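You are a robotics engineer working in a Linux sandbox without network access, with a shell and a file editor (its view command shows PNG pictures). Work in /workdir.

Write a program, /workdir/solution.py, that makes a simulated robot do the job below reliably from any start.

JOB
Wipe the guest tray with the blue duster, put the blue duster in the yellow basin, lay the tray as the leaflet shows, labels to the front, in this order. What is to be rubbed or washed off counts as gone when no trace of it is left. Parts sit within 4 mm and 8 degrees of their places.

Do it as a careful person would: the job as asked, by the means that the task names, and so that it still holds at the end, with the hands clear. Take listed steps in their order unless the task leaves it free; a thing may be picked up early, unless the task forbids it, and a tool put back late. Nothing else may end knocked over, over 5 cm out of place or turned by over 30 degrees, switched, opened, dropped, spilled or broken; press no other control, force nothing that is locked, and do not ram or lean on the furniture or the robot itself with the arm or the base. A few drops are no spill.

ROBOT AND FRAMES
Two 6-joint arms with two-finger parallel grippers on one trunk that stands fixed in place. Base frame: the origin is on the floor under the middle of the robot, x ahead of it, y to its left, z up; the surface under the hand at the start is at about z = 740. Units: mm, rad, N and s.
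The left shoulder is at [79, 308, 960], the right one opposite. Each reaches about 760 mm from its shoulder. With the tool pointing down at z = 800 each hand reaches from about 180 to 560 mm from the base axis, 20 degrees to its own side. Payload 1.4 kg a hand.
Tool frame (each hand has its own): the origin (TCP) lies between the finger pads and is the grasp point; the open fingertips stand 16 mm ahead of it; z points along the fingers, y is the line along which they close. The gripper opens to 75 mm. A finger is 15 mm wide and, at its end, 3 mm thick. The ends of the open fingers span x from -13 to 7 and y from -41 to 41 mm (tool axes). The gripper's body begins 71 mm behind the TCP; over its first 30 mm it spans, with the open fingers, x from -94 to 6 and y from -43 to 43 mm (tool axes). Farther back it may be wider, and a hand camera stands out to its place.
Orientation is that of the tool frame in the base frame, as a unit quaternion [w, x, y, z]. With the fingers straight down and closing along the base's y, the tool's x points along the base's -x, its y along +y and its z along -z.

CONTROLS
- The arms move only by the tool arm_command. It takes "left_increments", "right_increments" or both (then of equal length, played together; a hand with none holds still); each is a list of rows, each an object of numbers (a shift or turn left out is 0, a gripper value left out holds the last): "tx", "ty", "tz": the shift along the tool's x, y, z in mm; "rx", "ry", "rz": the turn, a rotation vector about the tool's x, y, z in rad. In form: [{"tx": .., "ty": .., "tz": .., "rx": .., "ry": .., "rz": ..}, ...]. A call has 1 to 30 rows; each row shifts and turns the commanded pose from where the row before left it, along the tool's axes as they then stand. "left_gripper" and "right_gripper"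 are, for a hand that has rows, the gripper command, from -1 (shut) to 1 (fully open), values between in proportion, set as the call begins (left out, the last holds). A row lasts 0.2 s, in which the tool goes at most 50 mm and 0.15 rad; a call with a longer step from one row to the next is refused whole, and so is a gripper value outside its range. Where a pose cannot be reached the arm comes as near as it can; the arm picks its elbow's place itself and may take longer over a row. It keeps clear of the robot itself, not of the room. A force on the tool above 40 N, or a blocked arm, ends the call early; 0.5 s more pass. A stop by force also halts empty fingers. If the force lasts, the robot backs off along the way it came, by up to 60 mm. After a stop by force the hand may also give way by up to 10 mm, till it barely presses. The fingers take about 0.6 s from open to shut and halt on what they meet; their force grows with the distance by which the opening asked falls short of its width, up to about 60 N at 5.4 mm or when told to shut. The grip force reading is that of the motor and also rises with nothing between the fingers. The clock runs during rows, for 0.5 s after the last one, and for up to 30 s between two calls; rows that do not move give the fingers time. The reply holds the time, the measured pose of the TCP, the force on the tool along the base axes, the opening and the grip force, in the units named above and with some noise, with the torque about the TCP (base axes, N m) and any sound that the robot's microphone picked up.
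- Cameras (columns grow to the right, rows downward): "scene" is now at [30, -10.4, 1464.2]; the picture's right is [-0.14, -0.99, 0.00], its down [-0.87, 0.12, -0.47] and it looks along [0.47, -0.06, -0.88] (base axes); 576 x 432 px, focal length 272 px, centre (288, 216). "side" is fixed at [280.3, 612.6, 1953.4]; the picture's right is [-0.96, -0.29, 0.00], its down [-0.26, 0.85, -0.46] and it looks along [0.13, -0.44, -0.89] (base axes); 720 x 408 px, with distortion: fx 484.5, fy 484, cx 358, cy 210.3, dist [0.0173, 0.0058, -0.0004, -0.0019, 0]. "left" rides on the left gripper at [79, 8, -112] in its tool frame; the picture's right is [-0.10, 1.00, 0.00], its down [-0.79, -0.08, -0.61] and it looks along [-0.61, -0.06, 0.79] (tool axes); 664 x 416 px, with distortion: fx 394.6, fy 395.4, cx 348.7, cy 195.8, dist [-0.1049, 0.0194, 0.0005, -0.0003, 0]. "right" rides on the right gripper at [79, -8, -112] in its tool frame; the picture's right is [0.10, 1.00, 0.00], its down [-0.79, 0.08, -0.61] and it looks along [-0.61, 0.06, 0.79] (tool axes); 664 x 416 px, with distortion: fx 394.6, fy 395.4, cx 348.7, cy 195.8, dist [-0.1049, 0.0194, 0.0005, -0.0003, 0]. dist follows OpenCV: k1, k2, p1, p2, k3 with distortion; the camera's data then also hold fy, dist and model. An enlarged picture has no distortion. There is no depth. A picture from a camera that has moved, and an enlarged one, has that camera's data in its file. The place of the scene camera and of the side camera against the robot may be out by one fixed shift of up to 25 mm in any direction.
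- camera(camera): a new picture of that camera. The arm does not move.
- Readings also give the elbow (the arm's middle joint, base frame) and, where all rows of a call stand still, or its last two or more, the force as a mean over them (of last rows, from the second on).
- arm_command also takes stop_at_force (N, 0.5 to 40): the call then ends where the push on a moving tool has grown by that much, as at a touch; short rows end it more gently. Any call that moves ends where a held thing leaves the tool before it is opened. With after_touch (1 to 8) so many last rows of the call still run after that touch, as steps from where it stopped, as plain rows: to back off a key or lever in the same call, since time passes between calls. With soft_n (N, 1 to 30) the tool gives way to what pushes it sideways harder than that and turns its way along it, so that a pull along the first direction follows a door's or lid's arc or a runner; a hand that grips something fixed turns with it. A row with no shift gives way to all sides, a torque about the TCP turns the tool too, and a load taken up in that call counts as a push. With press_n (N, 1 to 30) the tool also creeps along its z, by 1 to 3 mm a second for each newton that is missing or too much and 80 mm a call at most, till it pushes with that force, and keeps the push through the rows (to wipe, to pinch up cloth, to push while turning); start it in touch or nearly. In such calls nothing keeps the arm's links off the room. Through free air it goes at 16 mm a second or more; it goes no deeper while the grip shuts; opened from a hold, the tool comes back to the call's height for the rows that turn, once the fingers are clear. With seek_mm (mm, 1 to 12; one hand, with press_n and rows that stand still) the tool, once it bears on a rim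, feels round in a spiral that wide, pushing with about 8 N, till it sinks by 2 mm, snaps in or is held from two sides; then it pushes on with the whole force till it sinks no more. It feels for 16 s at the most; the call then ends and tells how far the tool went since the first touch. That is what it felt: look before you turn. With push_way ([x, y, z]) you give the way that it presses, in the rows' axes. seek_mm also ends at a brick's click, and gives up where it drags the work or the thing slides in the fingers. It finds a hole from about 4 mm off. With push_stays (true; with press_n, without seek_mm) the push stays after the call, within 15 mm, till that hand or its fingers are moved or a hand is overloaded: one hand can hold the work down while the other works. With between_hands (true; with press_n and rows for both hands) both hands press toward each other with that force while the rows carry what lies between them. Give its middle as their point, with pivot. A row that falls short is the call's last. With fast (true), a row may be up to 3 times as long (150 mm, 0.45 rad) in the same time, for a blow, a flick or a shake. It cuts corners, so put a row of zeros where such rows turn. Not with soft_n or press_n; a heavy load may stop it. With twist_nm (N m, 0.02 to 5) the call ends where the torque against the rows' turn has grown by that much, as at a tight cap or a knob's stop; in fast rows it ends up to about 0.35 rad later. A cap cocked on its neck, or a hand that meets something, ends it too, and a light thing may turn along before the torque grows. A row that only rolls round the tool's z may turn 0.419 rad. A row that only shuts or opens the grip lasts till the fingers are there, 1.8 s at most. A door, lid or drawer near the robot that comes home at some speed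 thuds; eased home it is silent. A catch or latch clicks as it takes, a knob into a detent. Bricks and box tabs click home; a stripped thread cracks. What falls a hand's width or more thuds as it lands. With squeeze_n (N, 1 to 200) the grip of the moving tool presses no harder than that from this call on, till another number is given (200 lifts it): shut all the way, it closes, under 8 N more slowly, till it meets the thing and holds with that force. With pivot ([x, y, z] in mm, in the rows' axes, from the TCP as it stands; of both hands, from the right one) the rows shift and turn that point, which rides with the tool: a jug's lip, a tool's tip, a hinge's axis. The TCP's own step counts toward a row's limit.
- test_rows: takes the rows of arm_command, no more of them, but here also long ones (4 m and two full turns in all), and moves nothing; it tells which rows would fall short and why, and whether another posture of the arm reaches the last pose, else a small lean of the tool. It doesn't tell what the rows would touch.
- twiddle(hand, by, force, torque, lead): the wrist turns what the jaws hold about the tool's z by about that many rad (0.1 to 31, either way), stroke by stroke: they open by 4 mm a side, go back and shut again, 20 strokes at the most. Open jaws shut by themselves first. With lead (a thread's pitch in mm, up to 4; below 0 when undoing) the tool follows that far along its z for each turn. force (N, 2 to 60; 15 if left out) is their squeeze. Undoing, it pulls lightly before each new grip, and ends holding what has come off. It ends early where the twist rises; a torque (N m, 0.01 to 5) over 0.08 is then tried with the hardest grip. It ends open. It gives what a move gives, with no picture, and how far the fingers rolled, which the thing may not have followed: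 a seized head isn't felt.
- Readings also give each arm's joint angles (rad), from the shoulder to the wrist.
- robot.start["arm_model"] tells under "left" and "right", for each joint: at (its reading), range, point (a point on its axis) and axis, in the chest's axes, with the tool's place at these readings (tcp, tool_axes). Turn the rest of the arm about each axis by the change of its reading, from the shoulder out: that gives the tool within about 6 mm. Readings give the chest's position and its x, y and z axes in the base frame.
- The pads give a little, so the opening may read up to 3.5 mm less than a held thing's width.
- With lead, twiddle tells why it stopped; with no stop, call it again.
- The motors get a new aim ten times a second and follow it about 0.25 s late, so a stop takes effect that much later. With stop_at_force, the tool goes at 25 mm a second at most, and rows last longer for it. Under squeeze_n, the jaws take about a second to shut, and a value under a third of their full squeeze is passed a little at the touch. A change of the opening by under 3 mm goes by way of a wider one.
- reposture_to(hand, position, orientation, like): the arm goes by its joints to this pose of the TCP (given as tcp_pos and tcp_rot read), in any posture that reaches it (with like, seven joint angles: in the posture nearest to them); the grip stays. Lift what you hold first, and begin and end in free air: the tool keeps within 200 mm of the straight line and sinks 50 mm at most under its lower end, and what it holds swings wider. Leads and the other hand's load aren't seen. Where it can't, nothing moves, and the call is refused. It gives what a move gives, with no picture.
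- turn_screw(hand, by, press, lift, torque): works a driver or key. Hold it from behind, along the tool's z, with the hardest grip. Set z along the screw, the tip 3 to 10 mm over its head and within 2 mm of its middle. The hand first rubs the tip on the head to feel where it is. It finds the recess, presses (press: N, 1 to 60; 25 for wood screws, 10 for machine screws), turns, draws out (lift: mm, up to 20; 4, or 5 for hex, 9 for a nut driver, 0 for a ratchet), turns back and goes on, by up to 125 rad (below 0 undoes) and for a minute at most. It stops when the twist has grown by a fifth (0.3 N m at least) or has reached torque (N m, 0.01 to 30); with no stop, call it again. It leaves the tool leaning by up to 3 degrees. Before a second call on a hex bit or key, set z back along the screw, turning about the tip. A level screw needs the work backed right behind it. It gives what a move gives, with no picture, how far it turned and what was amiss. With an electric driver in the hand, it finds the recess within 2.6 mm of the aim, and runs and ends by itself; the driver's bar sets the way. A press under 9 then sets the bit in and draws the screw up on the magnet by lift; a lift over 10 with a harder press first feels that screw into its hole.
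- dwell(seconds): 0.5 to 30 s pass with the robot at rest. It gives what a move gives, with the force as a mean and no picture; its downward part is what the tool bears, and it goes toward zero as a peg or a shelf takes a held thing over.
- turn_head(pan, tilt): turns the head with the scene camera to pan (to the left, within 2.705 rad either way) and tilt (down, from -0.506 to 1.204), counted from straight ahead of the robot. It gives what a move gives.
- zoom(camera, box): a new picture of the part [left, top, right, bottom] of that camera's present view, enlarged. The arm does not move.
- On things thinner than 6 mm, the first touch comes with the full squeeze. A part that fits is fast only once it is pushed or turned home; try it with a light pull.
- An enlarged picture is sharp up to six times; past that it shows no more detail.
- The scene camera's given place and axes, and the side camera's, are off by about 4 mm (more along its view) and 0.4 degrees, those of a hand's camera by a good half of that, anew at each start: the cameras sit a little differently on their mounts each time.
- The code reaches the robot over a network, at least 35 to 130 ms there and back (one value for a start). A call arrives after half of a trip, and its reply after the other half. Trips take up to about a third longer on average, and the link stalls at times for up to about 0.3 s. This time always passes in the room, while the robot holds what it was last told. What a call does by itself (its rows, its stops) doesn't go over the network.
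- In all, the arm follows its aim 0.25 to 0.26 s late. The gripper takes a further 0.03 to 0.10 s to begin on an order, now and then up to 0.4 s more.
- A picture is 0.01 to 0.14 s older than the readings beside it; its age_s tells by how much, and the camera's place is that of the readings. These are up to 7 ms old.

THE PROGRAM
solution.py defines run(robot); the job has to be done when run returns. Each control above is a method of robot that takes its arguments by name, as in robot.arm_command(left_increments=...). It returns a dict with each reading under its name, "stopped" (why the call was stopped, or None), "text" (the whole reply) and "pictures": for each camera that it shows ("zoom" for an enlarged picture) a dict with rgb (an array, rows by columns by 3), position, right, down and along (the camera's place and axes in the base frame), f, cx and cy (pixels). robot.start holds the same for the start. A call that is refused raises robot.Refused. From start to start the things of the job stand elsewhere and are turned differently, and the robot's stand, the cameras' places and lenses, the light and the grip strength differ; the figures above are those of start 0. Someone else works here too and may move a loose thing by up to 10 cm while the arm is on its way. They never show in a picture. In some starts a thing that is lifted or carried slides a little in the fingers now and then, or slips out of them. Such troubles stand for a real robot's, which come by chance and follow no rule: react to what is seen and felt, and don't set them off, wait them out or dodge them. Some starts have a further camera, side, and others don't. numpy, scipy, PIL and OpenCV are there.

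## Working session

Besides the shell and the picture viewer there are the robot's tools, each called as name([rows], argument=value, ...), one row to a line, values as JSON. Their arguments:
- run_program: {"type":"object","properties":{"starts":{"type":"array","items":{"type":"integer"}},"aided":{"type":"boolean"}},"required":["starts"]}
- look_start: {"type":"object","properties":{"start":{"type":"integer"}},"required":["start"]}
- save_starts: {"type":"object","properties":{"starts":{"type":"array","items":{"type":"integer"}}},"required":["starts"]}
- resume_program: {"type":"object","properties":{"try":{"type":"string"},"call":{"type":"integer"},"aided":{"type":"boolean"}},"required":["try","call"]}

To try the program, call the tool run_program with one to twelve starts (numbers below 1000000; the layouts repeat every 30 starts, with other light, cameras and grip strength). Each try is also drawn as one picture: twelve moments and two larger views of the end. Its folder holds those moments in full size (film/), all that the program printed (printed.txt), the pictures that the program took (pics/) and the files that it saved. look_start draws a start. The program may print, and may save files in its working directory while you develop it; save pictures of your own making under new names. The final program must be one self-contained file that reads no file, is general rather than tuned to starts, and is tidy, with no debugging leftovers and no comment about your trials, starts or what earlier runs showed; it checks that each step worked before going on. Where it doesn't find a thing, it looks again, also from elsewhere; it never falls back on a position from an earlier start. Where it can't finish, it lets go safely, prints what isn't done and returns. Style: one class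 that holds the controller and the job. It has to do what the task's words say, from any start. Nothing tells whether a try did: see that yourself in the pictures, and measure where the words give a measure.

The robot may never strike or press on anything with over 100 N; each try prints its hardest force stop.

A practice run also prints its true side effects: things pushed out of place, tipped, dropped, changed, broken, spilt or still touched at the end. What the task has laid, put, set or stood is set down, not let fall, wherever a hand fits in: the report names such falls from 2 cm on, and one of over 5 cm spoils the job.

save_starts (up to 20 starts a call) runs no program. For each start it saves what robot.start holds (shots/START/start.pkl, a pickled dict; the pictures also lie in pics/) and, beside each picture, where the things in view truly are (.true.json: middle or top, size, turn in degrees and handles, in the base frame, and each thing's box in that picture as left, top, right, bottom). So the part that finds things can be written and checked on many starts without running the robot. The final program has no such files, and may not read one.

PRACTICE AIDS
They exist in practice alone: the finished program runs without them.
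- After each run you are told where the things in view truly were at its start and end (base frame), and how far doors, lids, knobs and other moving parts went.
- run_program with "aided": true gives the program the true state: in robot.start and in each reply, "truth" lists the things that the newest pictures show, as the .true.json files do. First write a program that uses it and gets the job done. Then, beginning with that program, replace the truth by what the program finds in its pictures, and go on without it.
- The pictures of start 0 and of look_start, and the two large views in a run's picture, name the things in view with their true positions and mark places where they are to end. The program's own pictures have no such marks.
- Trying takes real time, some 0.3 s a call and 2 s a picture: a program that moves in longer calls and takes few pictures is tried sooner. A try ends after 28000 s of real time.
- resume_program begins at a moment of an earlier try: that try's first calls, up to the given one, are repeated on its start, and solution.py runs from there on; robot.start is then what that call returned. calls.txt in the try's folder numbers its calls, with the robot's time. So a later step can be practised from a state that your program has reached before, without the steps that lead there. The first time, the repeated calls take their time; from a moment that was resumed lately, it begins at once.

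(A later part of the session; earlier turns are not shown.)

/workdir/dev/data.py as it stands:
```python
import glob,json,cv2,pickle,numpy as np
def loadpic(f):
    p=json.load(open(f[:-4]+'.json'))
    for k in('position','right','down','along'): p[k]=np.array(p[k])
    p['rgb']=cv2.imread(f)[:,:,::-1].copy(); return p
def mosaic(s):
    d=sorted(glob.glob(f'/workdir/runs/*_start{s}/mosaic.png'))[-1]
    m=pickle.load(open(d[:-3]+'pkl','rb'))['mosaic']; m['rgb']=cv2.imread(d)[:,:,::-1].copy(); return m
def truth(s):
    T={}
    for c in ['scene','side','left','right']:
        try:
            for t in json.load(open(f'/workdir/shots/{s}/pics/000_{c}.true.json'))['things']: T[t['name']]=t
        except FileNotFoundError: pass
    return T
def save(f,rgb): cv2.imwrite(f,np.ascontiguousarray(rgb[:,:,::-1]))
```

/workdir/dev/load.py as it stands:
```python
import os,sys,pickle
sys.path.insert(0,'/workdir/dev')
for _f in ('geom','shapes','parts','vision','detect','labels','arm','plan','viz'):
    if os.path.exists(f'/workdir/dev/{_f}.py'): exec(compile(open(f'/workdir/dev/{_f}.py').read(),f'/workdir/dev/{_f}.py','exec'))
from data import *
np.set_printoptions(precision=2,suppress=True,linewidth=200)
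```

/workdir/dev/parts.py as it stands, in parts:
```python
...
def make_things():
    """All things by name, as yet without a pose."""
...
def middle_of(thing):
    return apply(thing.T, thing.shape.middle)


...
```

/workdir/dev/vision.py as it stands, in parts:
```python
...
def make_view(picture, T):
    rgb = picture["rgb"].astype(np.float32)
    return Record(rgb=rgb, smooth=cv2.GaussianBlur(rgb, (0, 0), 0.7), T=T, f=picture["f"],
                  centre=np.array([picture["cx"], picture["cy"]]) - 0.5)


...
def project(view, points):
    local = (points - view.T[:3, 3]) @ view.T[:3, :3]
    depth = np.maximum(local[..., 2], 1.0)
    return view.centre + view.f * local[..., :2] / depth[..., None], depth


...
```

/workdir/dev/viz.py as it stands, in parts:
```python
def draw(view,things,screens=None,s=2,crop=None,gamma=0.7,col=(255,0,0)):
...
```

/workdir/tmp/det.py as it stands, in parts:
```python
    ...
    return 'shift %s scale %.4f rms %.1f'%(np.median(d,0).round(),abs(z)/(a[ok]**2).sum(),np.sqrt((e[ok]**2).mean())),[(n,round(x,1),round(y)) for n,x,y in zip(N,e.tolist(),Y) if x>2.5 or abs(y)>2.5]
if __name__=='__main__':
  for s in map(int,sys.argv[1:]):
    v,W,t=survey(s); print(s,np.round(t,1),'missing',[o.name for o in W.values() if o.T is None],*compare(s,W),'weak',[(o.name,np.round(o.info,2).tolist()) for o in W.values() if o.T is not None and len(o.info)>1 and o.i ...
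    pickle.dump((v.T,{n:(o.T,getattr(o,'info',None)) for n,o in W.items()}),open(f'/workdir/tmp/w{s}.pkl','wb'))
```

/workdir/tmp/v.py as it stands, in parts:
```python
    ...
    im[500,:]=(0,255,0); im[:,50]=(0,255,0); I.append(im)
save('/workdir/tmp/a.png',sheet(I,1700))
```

run_program(starts=[12,13,14,15,16,17,18,19,20])

```text
start 12: the program ran to its end; ended at 9 s after 15 calls; force stops 0; side effects: none; picture: runs/013_start12/film.png
truly, at the start (base frame, mm): blue duster middle [266.0, -275.0, 750.0]; guest tray middle [296.0, 43.0, 750.0], turned -87.0 degrees; basin top [266.0, -275.0, 744.0], turned -87.0 degrees; teak bottle stand middle [246.0, 564.0, 752.0], turned -15.0 degrees; shampoo miniature middle [179.0, 473.0, 787.0], turned -87.0 degrees; conditioner miniature middle [250.0, 326.0, 787.0], turned -98.0 degrees; shower gel miniature middle [508.0, 198.0, 787.0], turned -153.0 degrees; body lotion miniature middle [416.0, 589.0, 787.0], turned -60.0 degrees; teak carton rack middle [432.0, 358.0, 755.0], turned -95.0 degrees; dental kit carton middle [278.0, 457.0, 790.0], turned -18.0 degrees; vanity kit carton middle [323.0, 283.0, 777.0], turned 20.0 degrees; shower cap carton middle [514.0, 542.0, 777.0], turned -80.0 degrees; grey soap dish middle [581.0, 417.0, 749.0], turned -23.0 degrees; wrapped guest soap middle [510.0, 45.0, 751.0], turned 176.0 degrees; teak coaster middle [411.0, -208.0, 748.0], turned 6.0 degrees; tooth glass middle [508.0, -129.0, 783.0], turned 157.0 degrees
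truly, at the end (base frame, mm): blue duster middle [266.0, -275.0, 750.0]; guest tray middle [296.0, 43.0, 750.0], turned -87.0 degrees; basin top [266.0, -275.0, 744.0], turned -87.0 degrees; teak bottle stand middle [246.0, 564.0, 752.0], turned -15.0 degrees; shampoo miniature middle [179.0, 473.0, 787.0], turned -87.0 degrees; conditioner miniature middle [250.0, 326.0, 787.0], turned -98.0 degrees; shower gel miniature middle [508.0, 198.0, 787.0], turned -153.0 degrees; body lotion miniature middle [416.0, 589.0, 787.0], turned -60.0 degrees; teak carton rack middle [432.0, 358.0, 755.0], turned -95.0 degrees; dental kit carton middle [278.0, 457.0, 790.0], turned -18.0 degrees; vanity kit carton middle [323.0, 283.0, 777.0], turned 20.0 degrees; shower cap carton middle [514.0, 542.0, 777.0], turned -80.0 degrees; grey soap dish middle [581.0, 417.0, 749.0], turned -23.0 degrees; wrapped guest soap middle [510.0, 45.0, 751.0], turned 176.0 degrees; teak coaster middle [411.0, -208.0, 748.0], turned 6.0 degrees; tooth glass middle [508.0, -129.0, 783.0], turned 157.0 degrees
0.14 None

start 13: the program ran to its end; ended at 9 s after 15 calls; force stops 0; side effects: none; picture: runs/013_start13/film.png
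truly, at the start (base frame, mm): blue duster middle [354.0, -287.0, 750.0]; guest tray middle [424.0, 60.0, 750.0], turned -93.0 degrees; basin top [354.0, -287.0, 744.0], turned -99.0 degrees; teak bottle stand middle [274.0, 407.0, 752.0], turned -88.0 degrees; shampoo miniature middle [368.0, 364.0, 787.0], turned -52.0 degrees; conditioner miniature middle [430.0, 440.0, 787.0], turned 114.0 degrees; shower gel miniature middle [243.0, 173.0, 787.0], turned 163.0 degrees; body lotion miniature middle [612.0, 357.0, 787.0], turned -178.0 degrees; teak carton rack middle [525.0, 375.0, 755.0], turned -92.0 degrees; dental kit carton middle [632.0, 231.0, 790.0], turned -18.0 degrees; vanity kit carton middle [444.0, 326.0, 777.0], turned 11.0 degrees; shower cap carton middle [363.0, 296.0, 777.0], turned 149.0 degrees; grey soap dish middle [728.0, 326.0, 749.0], turned 113.0 degrees; wrapped guest soap middle [657.0, 510.0, 751.0], turned -144.0 degrees; teak coaster middle [633.0, -293.0, 748.0], turned -139.0 degrees; tooth glass middle [604.0, -386.0, 783.0], turned 167.0 degrees
truly, at the end (base frame, mm): blue duster middle [354.0, -287.0, 750.0]; guest tray middle [424.0, 60.0, 750.0], turned -93.0 degrees; basin top [354.0, -287.0, 744.0], turned -99.0 degrees; teak bottle stand middle [274.0, 407.0, 752.0], turned -88.0 degrees; shampoo miniature middle [368.0, 364.0, 787.0], turned -52.0 degrees; conditioner miniature middle [430.0, 440.0, 787.0], turned 114.0 degrees; shower gel miniature middle [243.0, 173.0, 787.0], turned 163.0 degrees; body lotion miniature middle [612.0, 357.0, 787.0], turned -178.0 degrees; teak carton rack middle [525.0, 375.0, 755.0], turned -92.0 degrees; dental kit carton middle [632.0, 231.0, 790.0], turned -18.0 degrees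; vanity kit carton middle [444.0, 326.0, 777.0], turned 11.0 degrees; shower cap carton middle [363.0, 296.0, 777.0], turned 149.0 degrees; grey soap dish middle [728.0, 326.0, 749.0], turned 113.0 degrees; wrapped guest soap middle [657.0, 510.0, 751.0], turned -144.0 degrees; teak coaster middle [633.0, -293.0, 748.0], turned -139.0 degrees; tooth glass middle [604.0, -386.0, 783.0], turned 167.0 degrees
0.047 None

start 14: the program ran to its end; ended at 8 s after 15 calls; force stops 0; side effects: none; picture: runs/013_start14/film.png
truly, at the start (base frame, mm): blue duster middle [290.0, -313.0, 750.0]; guest tray middle [345.0, 69.0, 750.0], turned -91.0 degrees; basin top [290.0, -313.0, 744.0], turned -88.0 degrees; teak bottle stand middle [243.0, 372.0, 752.0], turned -80.0 degrees; shampoo miniature middle [344.0, 337.0, 787.0], turned -135.0 degrees; conditioner miniature middle [329.0, 610.0, 787.0], turned 35.0 degrees; shower gel miniature middle [407.0, 445.0, 787.0], turned -31.0 degrees; body lotion miniature middle [312.0, 523.0, 787.0], turned -149.0 degrees; teak carton rack middle [504.0, 327.0, 755.0], turned 13.0 degrees; dental kit carton middle [554.0, 70.0, 790.0], turned -132.0 degrees; vanity kit carton middle [326.0, 441.0, 777.0], turned -149.0 degrees; shower cap carton middle [644.0, 402.0, 777.0], turned -152.0 degrees; grey soap dish middle [539.0, 519.0, 749.0], turned 76.0 degrees; wrapped guest soap middle [561.0, 232.0, 751.0], turned -37.0 degrees; teak coaster middle [515.0, -186.0, 748.0], turned 166.0 degrees; tooth glass middle [564.0, -60.0, 783.0], turned -125.0 degrees
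truly, at the end (base frame, mm): blue duster middle [290.0, -313.0, 750.0]; guest tray middle [345.0, 69.0, 750.0], turned -91.0 degrees; basin top [290.0, -313.0, 744.0], turned -88.0 degrees; teak bottle stand middle [243.0, 372.0, 752.0], turned -80.0 degrees; shampoo miniature middle [344.0, 337.0, 787.0], turned -135.0 degrees; conditioner miniature middle [329.0, 610.0, 787.0], turned 35.0 degrees; shower gel miniature middle [407.0, 445.0, 787.0], turned -31.0 degrees; body lotion miniature middle [312.0, 523.0, 787.0], turned -149.0 degrees; teak carton rack middle [504.0, 327.0, 755.0], turned 13.0 degrees; dental kit carton middle [554.0, 70.0, 790.0], turned -132.0 degrees; vanity kit carton middle [326.0, 441.0, 777.0], turned -149.0 degrees; shower cap carton middle [644.0, 402.0, 777.0], turned -152.0 degrees; grey soap dish middle [539.0, 519.0, 749.0], turned 76.0 degrees; wrapped guest soap middle [561.0, 232.0, 751.0], turned -37.0 degrees; teak coaster middle [515.0, -186.0, 748.0], turned 166.0 degrees; tooth glass middle [564.0, -60.0, 783.0], turned -125.0 degrees
0.188 None

start 15: the program ran to its end; ended at 9 s after 15 calls; force stops 0; side effects: none; picture: runs/013_start15/film.png
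truly, at the start (base frame, mm): blue duster middle [418.0, -326.0, 750.0]; guest tray middle [426.0, -15.0, 750.0], turned -89.0 degrees; basin top [418.0, -327.0, 744.0], turned -86.0 degrees; teak bottle stand middle [339.0, 316.0, 752.0], turned 105.0 degrees; shampoo miniature middle [492.0, 310.0, 787.0], turned -180.0 degrees; conditioner miniature middle [531.0, 489.0, 787.0], turned 61.0 degrees; shower gel miniature middle [654.0, 130.0, 787.0], turned -143.0 degrees; body lotion miniature middle [592.0, 493.0, 787.0], turned -3.0 degrees; teak carton rack middle [564.0, 278.0, 755.0], turned 96.0 degrees; dental kit carton middle [745.0, 252.0, 790.0], turned 147.0 degrees; vanity kit carton middle [430.0, 309.0, 777.0], turned -153.0 degrees; shower cap carton middle [443.0, 214.0, 777.0], turned -157.0 degrees; grey soap dish middle [651.0, 389.0, 749.0], turned -96.0 degrees; wrapped guest soap middle [445.0, 393.0, 751.0], turned 91.0 degrees; teak coaster middle [647.0, -185.0, 748.0], turned -74.0 degrees; tooth glass middle [660.0, -37.0, 783.0], turned 12.0 degrees
truly, at the end (base frame, mm): blue duster middle [418.0, -326.0, 750.0]; guest tray middle [426.0, -15.0, 750.0], turned -89.0 degrees; basin top [418.0, -327.0, 744.0], turned -86.0 degrees; teak bottle stand middle [339.0, 316.0, 752.0], turned 105.0 degrees; shampoo miniature middle [492.0, 310.0, 787.0], turned -180.0 degrees; conditioner miniature middle [531.0, 489.0, 787.0], turned 61.0 degrees; shower gel miniature middle [654.0, 130.0, 787.0], turned -143.0 degrees; body lotion miniature middle [592.0, 493.0, 787.0], turned -3.0 degrees; teak carton rack middle [564.0, 278.0, 755.0], turned 96.0 degrees; dental kit carton middle [745.0, 252.0, 790.0], turned 147.0 degrees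; vanity kit carton middle [430.0, 309.0, 777.0], turned -153.0 degrees; shower cap carton middle [443.0, 214.0, 777.0], turned -157.0 degrees; grey soap dish middle [651.0, 389.0, 749.0], turned -96.0 degrees; wrapped guest soap middle [445.0, 393.0, 751.0], turned 91.0 degrees; teak coaster middle [647.0, -185.0, 748.0], turned -74.0 degrees; tooth glass middle [660.0, -37.0, 783.0], turned 12.0 degrees
-0.035 None

start 16: the program ran to its end; ended at 9 s after 15 calls; force stops 0; side effects: none; picture: runs/013_start16/film.png
truly, at the start (base frame, mm): blue duster middle [307.0, -230.0, 750.0]; guest tray middle [370.0, 76.0, 750.0], turned -90.0 degrees; basin top [306.0, -230.0, 744.0], turned -80.0 degrees; teak bottle stand middle [230.0, 469.0, 752.0], turned -95.0 degrees; shampoo miniature middle [303.0, 297.0, 787.0], turned -42.0 degrees; conditioner miniature middle [386.0, 638.0, 787.0], turned 96.0 degrees; shower gel miniature middle [381.0, 413.0, 787.0], turned 84.0 degrees; body lotion miniature middle [496.0, 365.0, 787.0], turned 14.0 degrees; teak carton rack middle [684.0, 381.0, 755.0], turned -162.0 degrees; dental kit carton middle [555.0, 243.0, 790.0], turned -7.0 degrees; vanity kit carton middle [304.0, 390.0, 777.0], turned 68.0 degrees; shower cap carton middle [238.0, 630.0, 777.0], turned 138.0 degrees; grey soap dish middle [501.0, 466.0, 749.0], turned -115.0 degrees; wrapped guest soap middle [501.0, 606.0, 751.0], turned 177.0 degrees; teak coaster middle [721.0, -202.0, 748.0], turned 129.0 degrees; tooth glass middle [513.0, -307.0, 783.0], turned -56.0 degrees
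truly, at the end (base frame, mm): blue duster middle [307.0, -230.0, 750.0]; guest tray middle [370.0, 76.0, 750.0], turned -90.0 degrees; basin top [306.0, -230.0, 744.0], turned -80.0 degrees; teak bottle stand middle [230.0, 469.0, 752.0], turned -95.0 degrees; shampoo miniature middle [303.0, 297.0, 787.0], turned -42.0 degrees; conditioner miniature middle [386.0, 638.0, 787.0], turned 96.0 degrees; shower gel miniature middle [381.0, 413.0, 787.0], turned 84.0 degrees; body lotion miniature middle [496.0, 365.0, 787.0], turned 14.0 degrees; teak carton rack middle [684.0, 381.0, 755.0], turned -162.0 degrees; dental kit carton middle [555.0, 243.0, 790.0], turned -7.0 degrees; vanity kit carton middle [304.0, 390.0, 777.0], turned 68.0 degrees; shower cap carton middle [238.0, 630.0, 777.0], turned 138.0 degrees; grey soap dish middle [501.0, 466.0, 749.0], turned -115.0 degrees; wrapped guest soap middle [501.0, 606.0, 751.0], turned 177.0 degrees; teak coaster middle [721.0, -202.0, 748.0], turned 129.0 degrees; tooth glass middle [513.0, -307.0, 783.0], turned -56.0 degrees
0.222 None

start 17: the program ran to its end; ended at 8 s after 15 calls; force stops 0; side effects: none; picture: runs/013_start17/film.png
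truly, at the start (base frame, mm): blue duster middle [356.0, -206.0, 750.0]; guest tray middle [388.0, 107.0, 750.0], turned -94.0 degrees; basin top [355.0, -207.0, 744.0], turned -77.0 degrees; teak bottle stand middle [291.0, 439.0, 752.0], turned -78.0 degrees; shampoo miniature middle [488.0, 614.0, 787.0], turned -119.0 degrees; conditioner miniature middle [421.0, 597.0, 787.0], turned -59.0 degrees; shower gel miniature middle [383.0, 382.0, 787.0], turned 85.0 degrees; body lotion miniature middle [296.0, 595.0, 787.0], turned -166.0 degrees; teak carton rack middle [482.0, 459.0, 755.0], turned -89.0 degrees; dental kit carton middle [589.0, 290.0, 790.0], turned 118.0 degrees; vanity kit carton middle [377.0, 517.0, 777.0], turned 142.0 degrees; shower cap carton middle [624.0, 537.0, 777.0], turned 169.0 degrees; grey soap dish middle [597.0, 444.0, 749.0], turned 130.0 degrees; wrapped guest soap middle [741.0, 482.0, 751.0], turned 100.0 degrees; teak coaster middle [596.0, -61.0, 748.0], turned -161.0 degrees; tooth glass middle [584.0, 46.0, 783.0], turned -139.0 degrees
truly, at the end (base frame, mm): blue duster middle [356.0, -206.0, 750.0]; guest tray middle [388.0, 107.0, 750.0], turned -94.0 degrees; basin top [355.0, -207.0, 744.0], turned -77.0 degrees; teak bottle stand middle [291.0, 439.0, 752.0], turned -78.0 degrees; shampoo miniature middle [488.0, 614.0, 787.0], turned -119.0 degrees; conditioner miniature middle [421.0, 597.0, 787.0], turned -59.0 degrees; shower gel miniature middle [383.0, 382.0, 787.0], turned 85.0 degrees; body lotion miniature middle [296.0, 595.0, 787.0], turned -166.0 degrees; teak carton rack middle [482.0, 459.0, 755.0], turned -89.0 degrees; dental kit carton middle [589.0, 290.0, 790.0], turned 118.0 degrees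; vanity kit carton middle [377.0, 517.0, 777.0], turned 142.0 degrees; shower cap carton middle [624.0, 537.0, 777.0], turned 169.0 degrees; grey soap dish middle [597.0, 444.0, 749.0], turned 130.0 degrees; wrapped guest soap middle [741.0, 482.0, 751.0], turned 100.0 degrees; teak coaster middle [596.0, -61.0, 748.0], turned -161.0 degrees; tooth glass middle [584.0, 46.0, 783.0], turned -139.0 degrees
0.307 None

start 18: the program ran to its end; ended at 8 s after 15 calls; force stops 0; side effects: none; picture: runs/013_start18/film.png
truly, at the start (base frame, mm): blue duster middle [315.0, -312.0, 750.0]; guest tray middle [325.0, 1.0, 750.0], turned -92.0 degrees; basin top [314.0, -313.0, 744.0], turned -88.0 degrees; teak bottle stand middle [229.0, 339.0, 752.0], turned -92.0 degrees; shampoo miniature middle [257.0, 493.0, 787.0], turned 38.0 degrees; conditioner miniature middle [532.0, 517.0, 787.0], turned 89.0 degrees; shower gel miniature middle [312.0, 253.0, 787.0], turned 75.0 degrees; body lotion miniature middle [344.0, 405.0, 787.0], turned -102.0 degrees; teak carton rack middle [479.0, 344.0, 755.0], turned -102.0 degrees; dental kit carton middle [309.0, 347.0, 790.0], turned 153.0 degrees; vanity kit carton middle [468.0, 533.0, 777.0], turned 112.0 degrees; shower cap carton middle [367.0, 326.0, 777.0], turned -85.0 degrees; grey soap dish middle [586.0, 417.0, 749.0], turned -99.0 degrees; wrapped guest soap middle [570.0, 315.0, 751.0], turned -62.0 degrees; teak coaster middle [647.0, -321.0, 748.0], turned 4.0 degrees; tooth glass middle [521.0, -290.0, 783.0], turned 34.0 degrees
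truly, at the end (base frame, mm): blue duster middle [315.0, -312.0, 750.0]; guest tray middle [325.0, 1.0, 750.0], turned -92.0 degrees; basin top [314.0, -313.0, 744.0], turned -88.0 degrees; teak bottle stand middle [229.0, 339.0, 752.0], turned -92.0 degrees; shampoo miniature middle [257.0, 493.0, 787.0], turned 38.0 degrees; conditioner miniature middle [532.0, 517.0, 787.0], turned 89.0 degrees; shower gel miniature middle [312.0, 253.0, 787.0], turned 75.0 degrees; body lotion miniature middle [344.0, 405.0, 787.0], turned -102.0 degrees; teak carton rack middle [479.0, 344.0, 755.0], turned -102.0 degrees; dental kit carton middle [309.0, 347.0, 790.0], turned 153.0 degrees; vanity kit carton middle [468.0, 533.0, 777.0], turned 112.0 degrees; shower cap carton middle [367.0, 326.0, 777.0], turned -85.0 degrees; grey soap dish middle [586.0, 417.0, 749.0], turned -99.0 degrees; wrapped guest soap middle [570.0, 315.0, 751.0], turned -62.0 degrees; teak coaster middle [647.0, -321.0, 748.0], turned 4.0 degrees; tooth glass middle [521.0, -290.0, 783.0], turned 34.0 degrees
0.164 None

start 19: the program ran to its end; ended at 9 s after 15 calls; force stops 0; side effects: none; picture: runs/013_start19/film.png
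truly, at the start (base frame, mm): blue duster middle [387.0, -350.0, 750.0]; guest tray middle [460.0, 0.0, 750.0], turned -90.0 degrees; basin top [387.0, -351.0, 744.0], turned -89.0 degrees; teak bottle stand middle [333.0, 296.0, 752.0], turned -83.0 degrees; shampoo miniature middle [284.0, 154.0, 787.0], turned -98.0 degrees; conditioner miniature middle [455.0, 457.0, 787.0], turned -158.0 degrees; shower gel miniature middle [445.0, 239.0, 787.0], turned -51.0 degrees; body lotion miniature middle [393.0, 508.0, 787.0], turned 64.0 degrees; teak carton rack middle [516.0, 299.0, 755.0], turned -90.0 degrees; dental kit carton middle [653.0, -69.0, 790.0], turned 84.0 degrees; vanity kit carton middle [415.0, 376.0, 777.0], turned 128.0 degrees; shower cap carton middle [591.0, 485.0, 777.0], turned 146.0 degrees; grey soap dish middle [733.0, 355.0, 749.0], turned 73.0 degrees; wrapped guest soap middle [424.0, 304.0, 751.0], turned 171.0 degrees; teak coaster middle [647.0, -245.0, 748.0], turned 1.0 degrees; tooth glass middle [745.0, -254.0, 783.0], turned -160.0 degrees
truly, at the end (base frame, mm): blue duster middle [387.0, -350.0, 750.0]; guest tray middle [460.0, 0.0, 750.0], turned -90.0 degrees; basin top [387.0, -351.0, 744.0], turned -89.0 degrees; teak bottle stand middle [333.0, 296.0, 752.0], turned -83.0 degrees; shampoo miniature middle [284.0, 154.0, 787.0], turned -98.0 degrees; conditioner miniature middle [455.0, 457.0, 787.0], turned -158.0 degrees; shower gel miniature middle [445.0, 239.0, 787.0], turned -51.0 degrees; body lotion miniature middle [393.0, 508.0, 787.0], turned 64.0 degrees; teak carton rack middle [516.0, 299.0, 755.0], turned -90.0 degrees; dental kit carton middle [653.0, -69.0, 790.0], turned 84.0 degrees; vanity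 kit carton middle [415.0, 376.0, 777.0], turned 128.0 degrees; shower cap carton middle [591.0, 485.0, 777.0], turned 146.0 degrees; grey soap dish middle [733.0, 355.0, 749.0], turned 73.0 degrees; wrapped guest soap middle [424.0, 304.0, 751.0], turned 171.0 degrees; teak coaster middle [647.0, -245.0, 748.0], turned 1.0 degrees; tooth glass middle [745.0, -254.0, 783.0], turned -160.0 degrees
0.007 None

start 20: the program ran to its end; ended at 9 s after 15 calls; force stops 0; side effects: none; picture: runs/013_start20/film.png
truly, at the start (base frame, mm): blue duster middle [332.0, -365.0, 750.0]; guest tray middle [357.0, -49.0, 750.0], turned -101.0 degrees; basin top [332.0, -365.0, 744.0], turned -91.0 degrees; teak bottle stand middle [232.0, 286.0, 752.0], turned -93.0 degrees; shampoo miniature middle [307.0, 211.0, 787.0], turned -96.0 degrees; conditioner miniature middle [259.0, 481.0, 787.0], turned 167.0 degrees; shower gel miniature middle [396.0, 247.0, 787.0], turned -165.0 degrees; body lotion miniature middle [315.0, 318.0, 787.0], turned -103.0 degrees; teak carton rack middle [461.0, 278.0, 755.0], turned -91.0 degrees; dental kit carton middle [696.0, 238.0, 790.0], turned -118.0 degrees; vanity kit carton middle [390.0, 445.0, 777.0], turned 108.0 degrees; shower cap carton middle [334.0, 472.0, 777.0], turned -178.0 degrees; grey soap dish middle [593.0, 360.0, 749.0], turned -178.0 degrees; wrapped guest soap middle [552.0, 258.0, 751.0], turned 5.0 degrees; teak coaster middle [467.0, -312.0, 748.0], turned -85.0 degrees; tooth glass middle [539.0, -575.0, 783.0], turned -44.0 degrees
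truly, at the end (base frame, mm): blue duster middle [332.0, -365.0, 750.0]; guest tray middle [357.0, -49.0, 750.0], turned -101.0 degrees; basin top [332.0, -365.0, 744.0], turned -91.0 degrees; teak bottle stand middle [232.0, 286.0, 752.0], turned -93.0 degrees; shampoo miniature middle [307.0, 211.0, 787.0], turned -96.0 degrees; conditioner miniature middle [259.0, 481.0, 787.0], turned 167.0 degrees; shower gel miniature middle [396.0, 247.0, 787.0], turned -165.0 degrees; body lotion miniature middle [315.0, 318.0, 787.0], turned -103.0 degrees; teak carton rack middle [461.0, 278.0, 755.0], turned -91.0 degrees; dental kit carton middle [696.0, 238.0, 790.0], turned -118.0 degrees; vanity kit carton middle [390.0, 445.0, 777.0], turned 108.0 degrees; shower cap carton middle [334.0, 472.0, 777.0], turned -178.0 degrees; grey soap dish middle [593.0, 360.0, 749.0], turned -178.0 degrees; wrapped guest soap middle [552.0, 258.0, 751.0], turned 5.0 degrees; teak coaster middle [467.0, -312.0, 748.0], turned -85.0 degrees; tooth glass middle [539.0, -575.0, 783.0], turned -44.0 degrees
0.007 None
```

```bash
cd /workdir && cat > tmp/show.py <<'E'
from load import *
def world(s):
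    T,P=pickle.load(open(f'/workdir/tmp/w{s}.pkl','rb')); v=make_view(mosaic(s),T); W=make_things()
    for n,(t,i) in P.items(): W[n].T=t; W[n].info=i
    return v,W
if __name__=='__main__':
    s=int(sys.argv[1]); v,W=world(s)
    K=[o for o in W.values() if o.T is not None]
    im=draw(v,K,s=1,gamma=0.8)
    for o in K:
        u=project(v,middle_of(o))[0]; cv2.putText(im,o.name,(int(u[0])-30,int(u[1])),0,0.5,(0,0,255),1,cv2.LINE_AA)
    save('/workdir/tmp/a.png',im)
E
./py ../tmp/show.py 3
```

```text
(no output)
```

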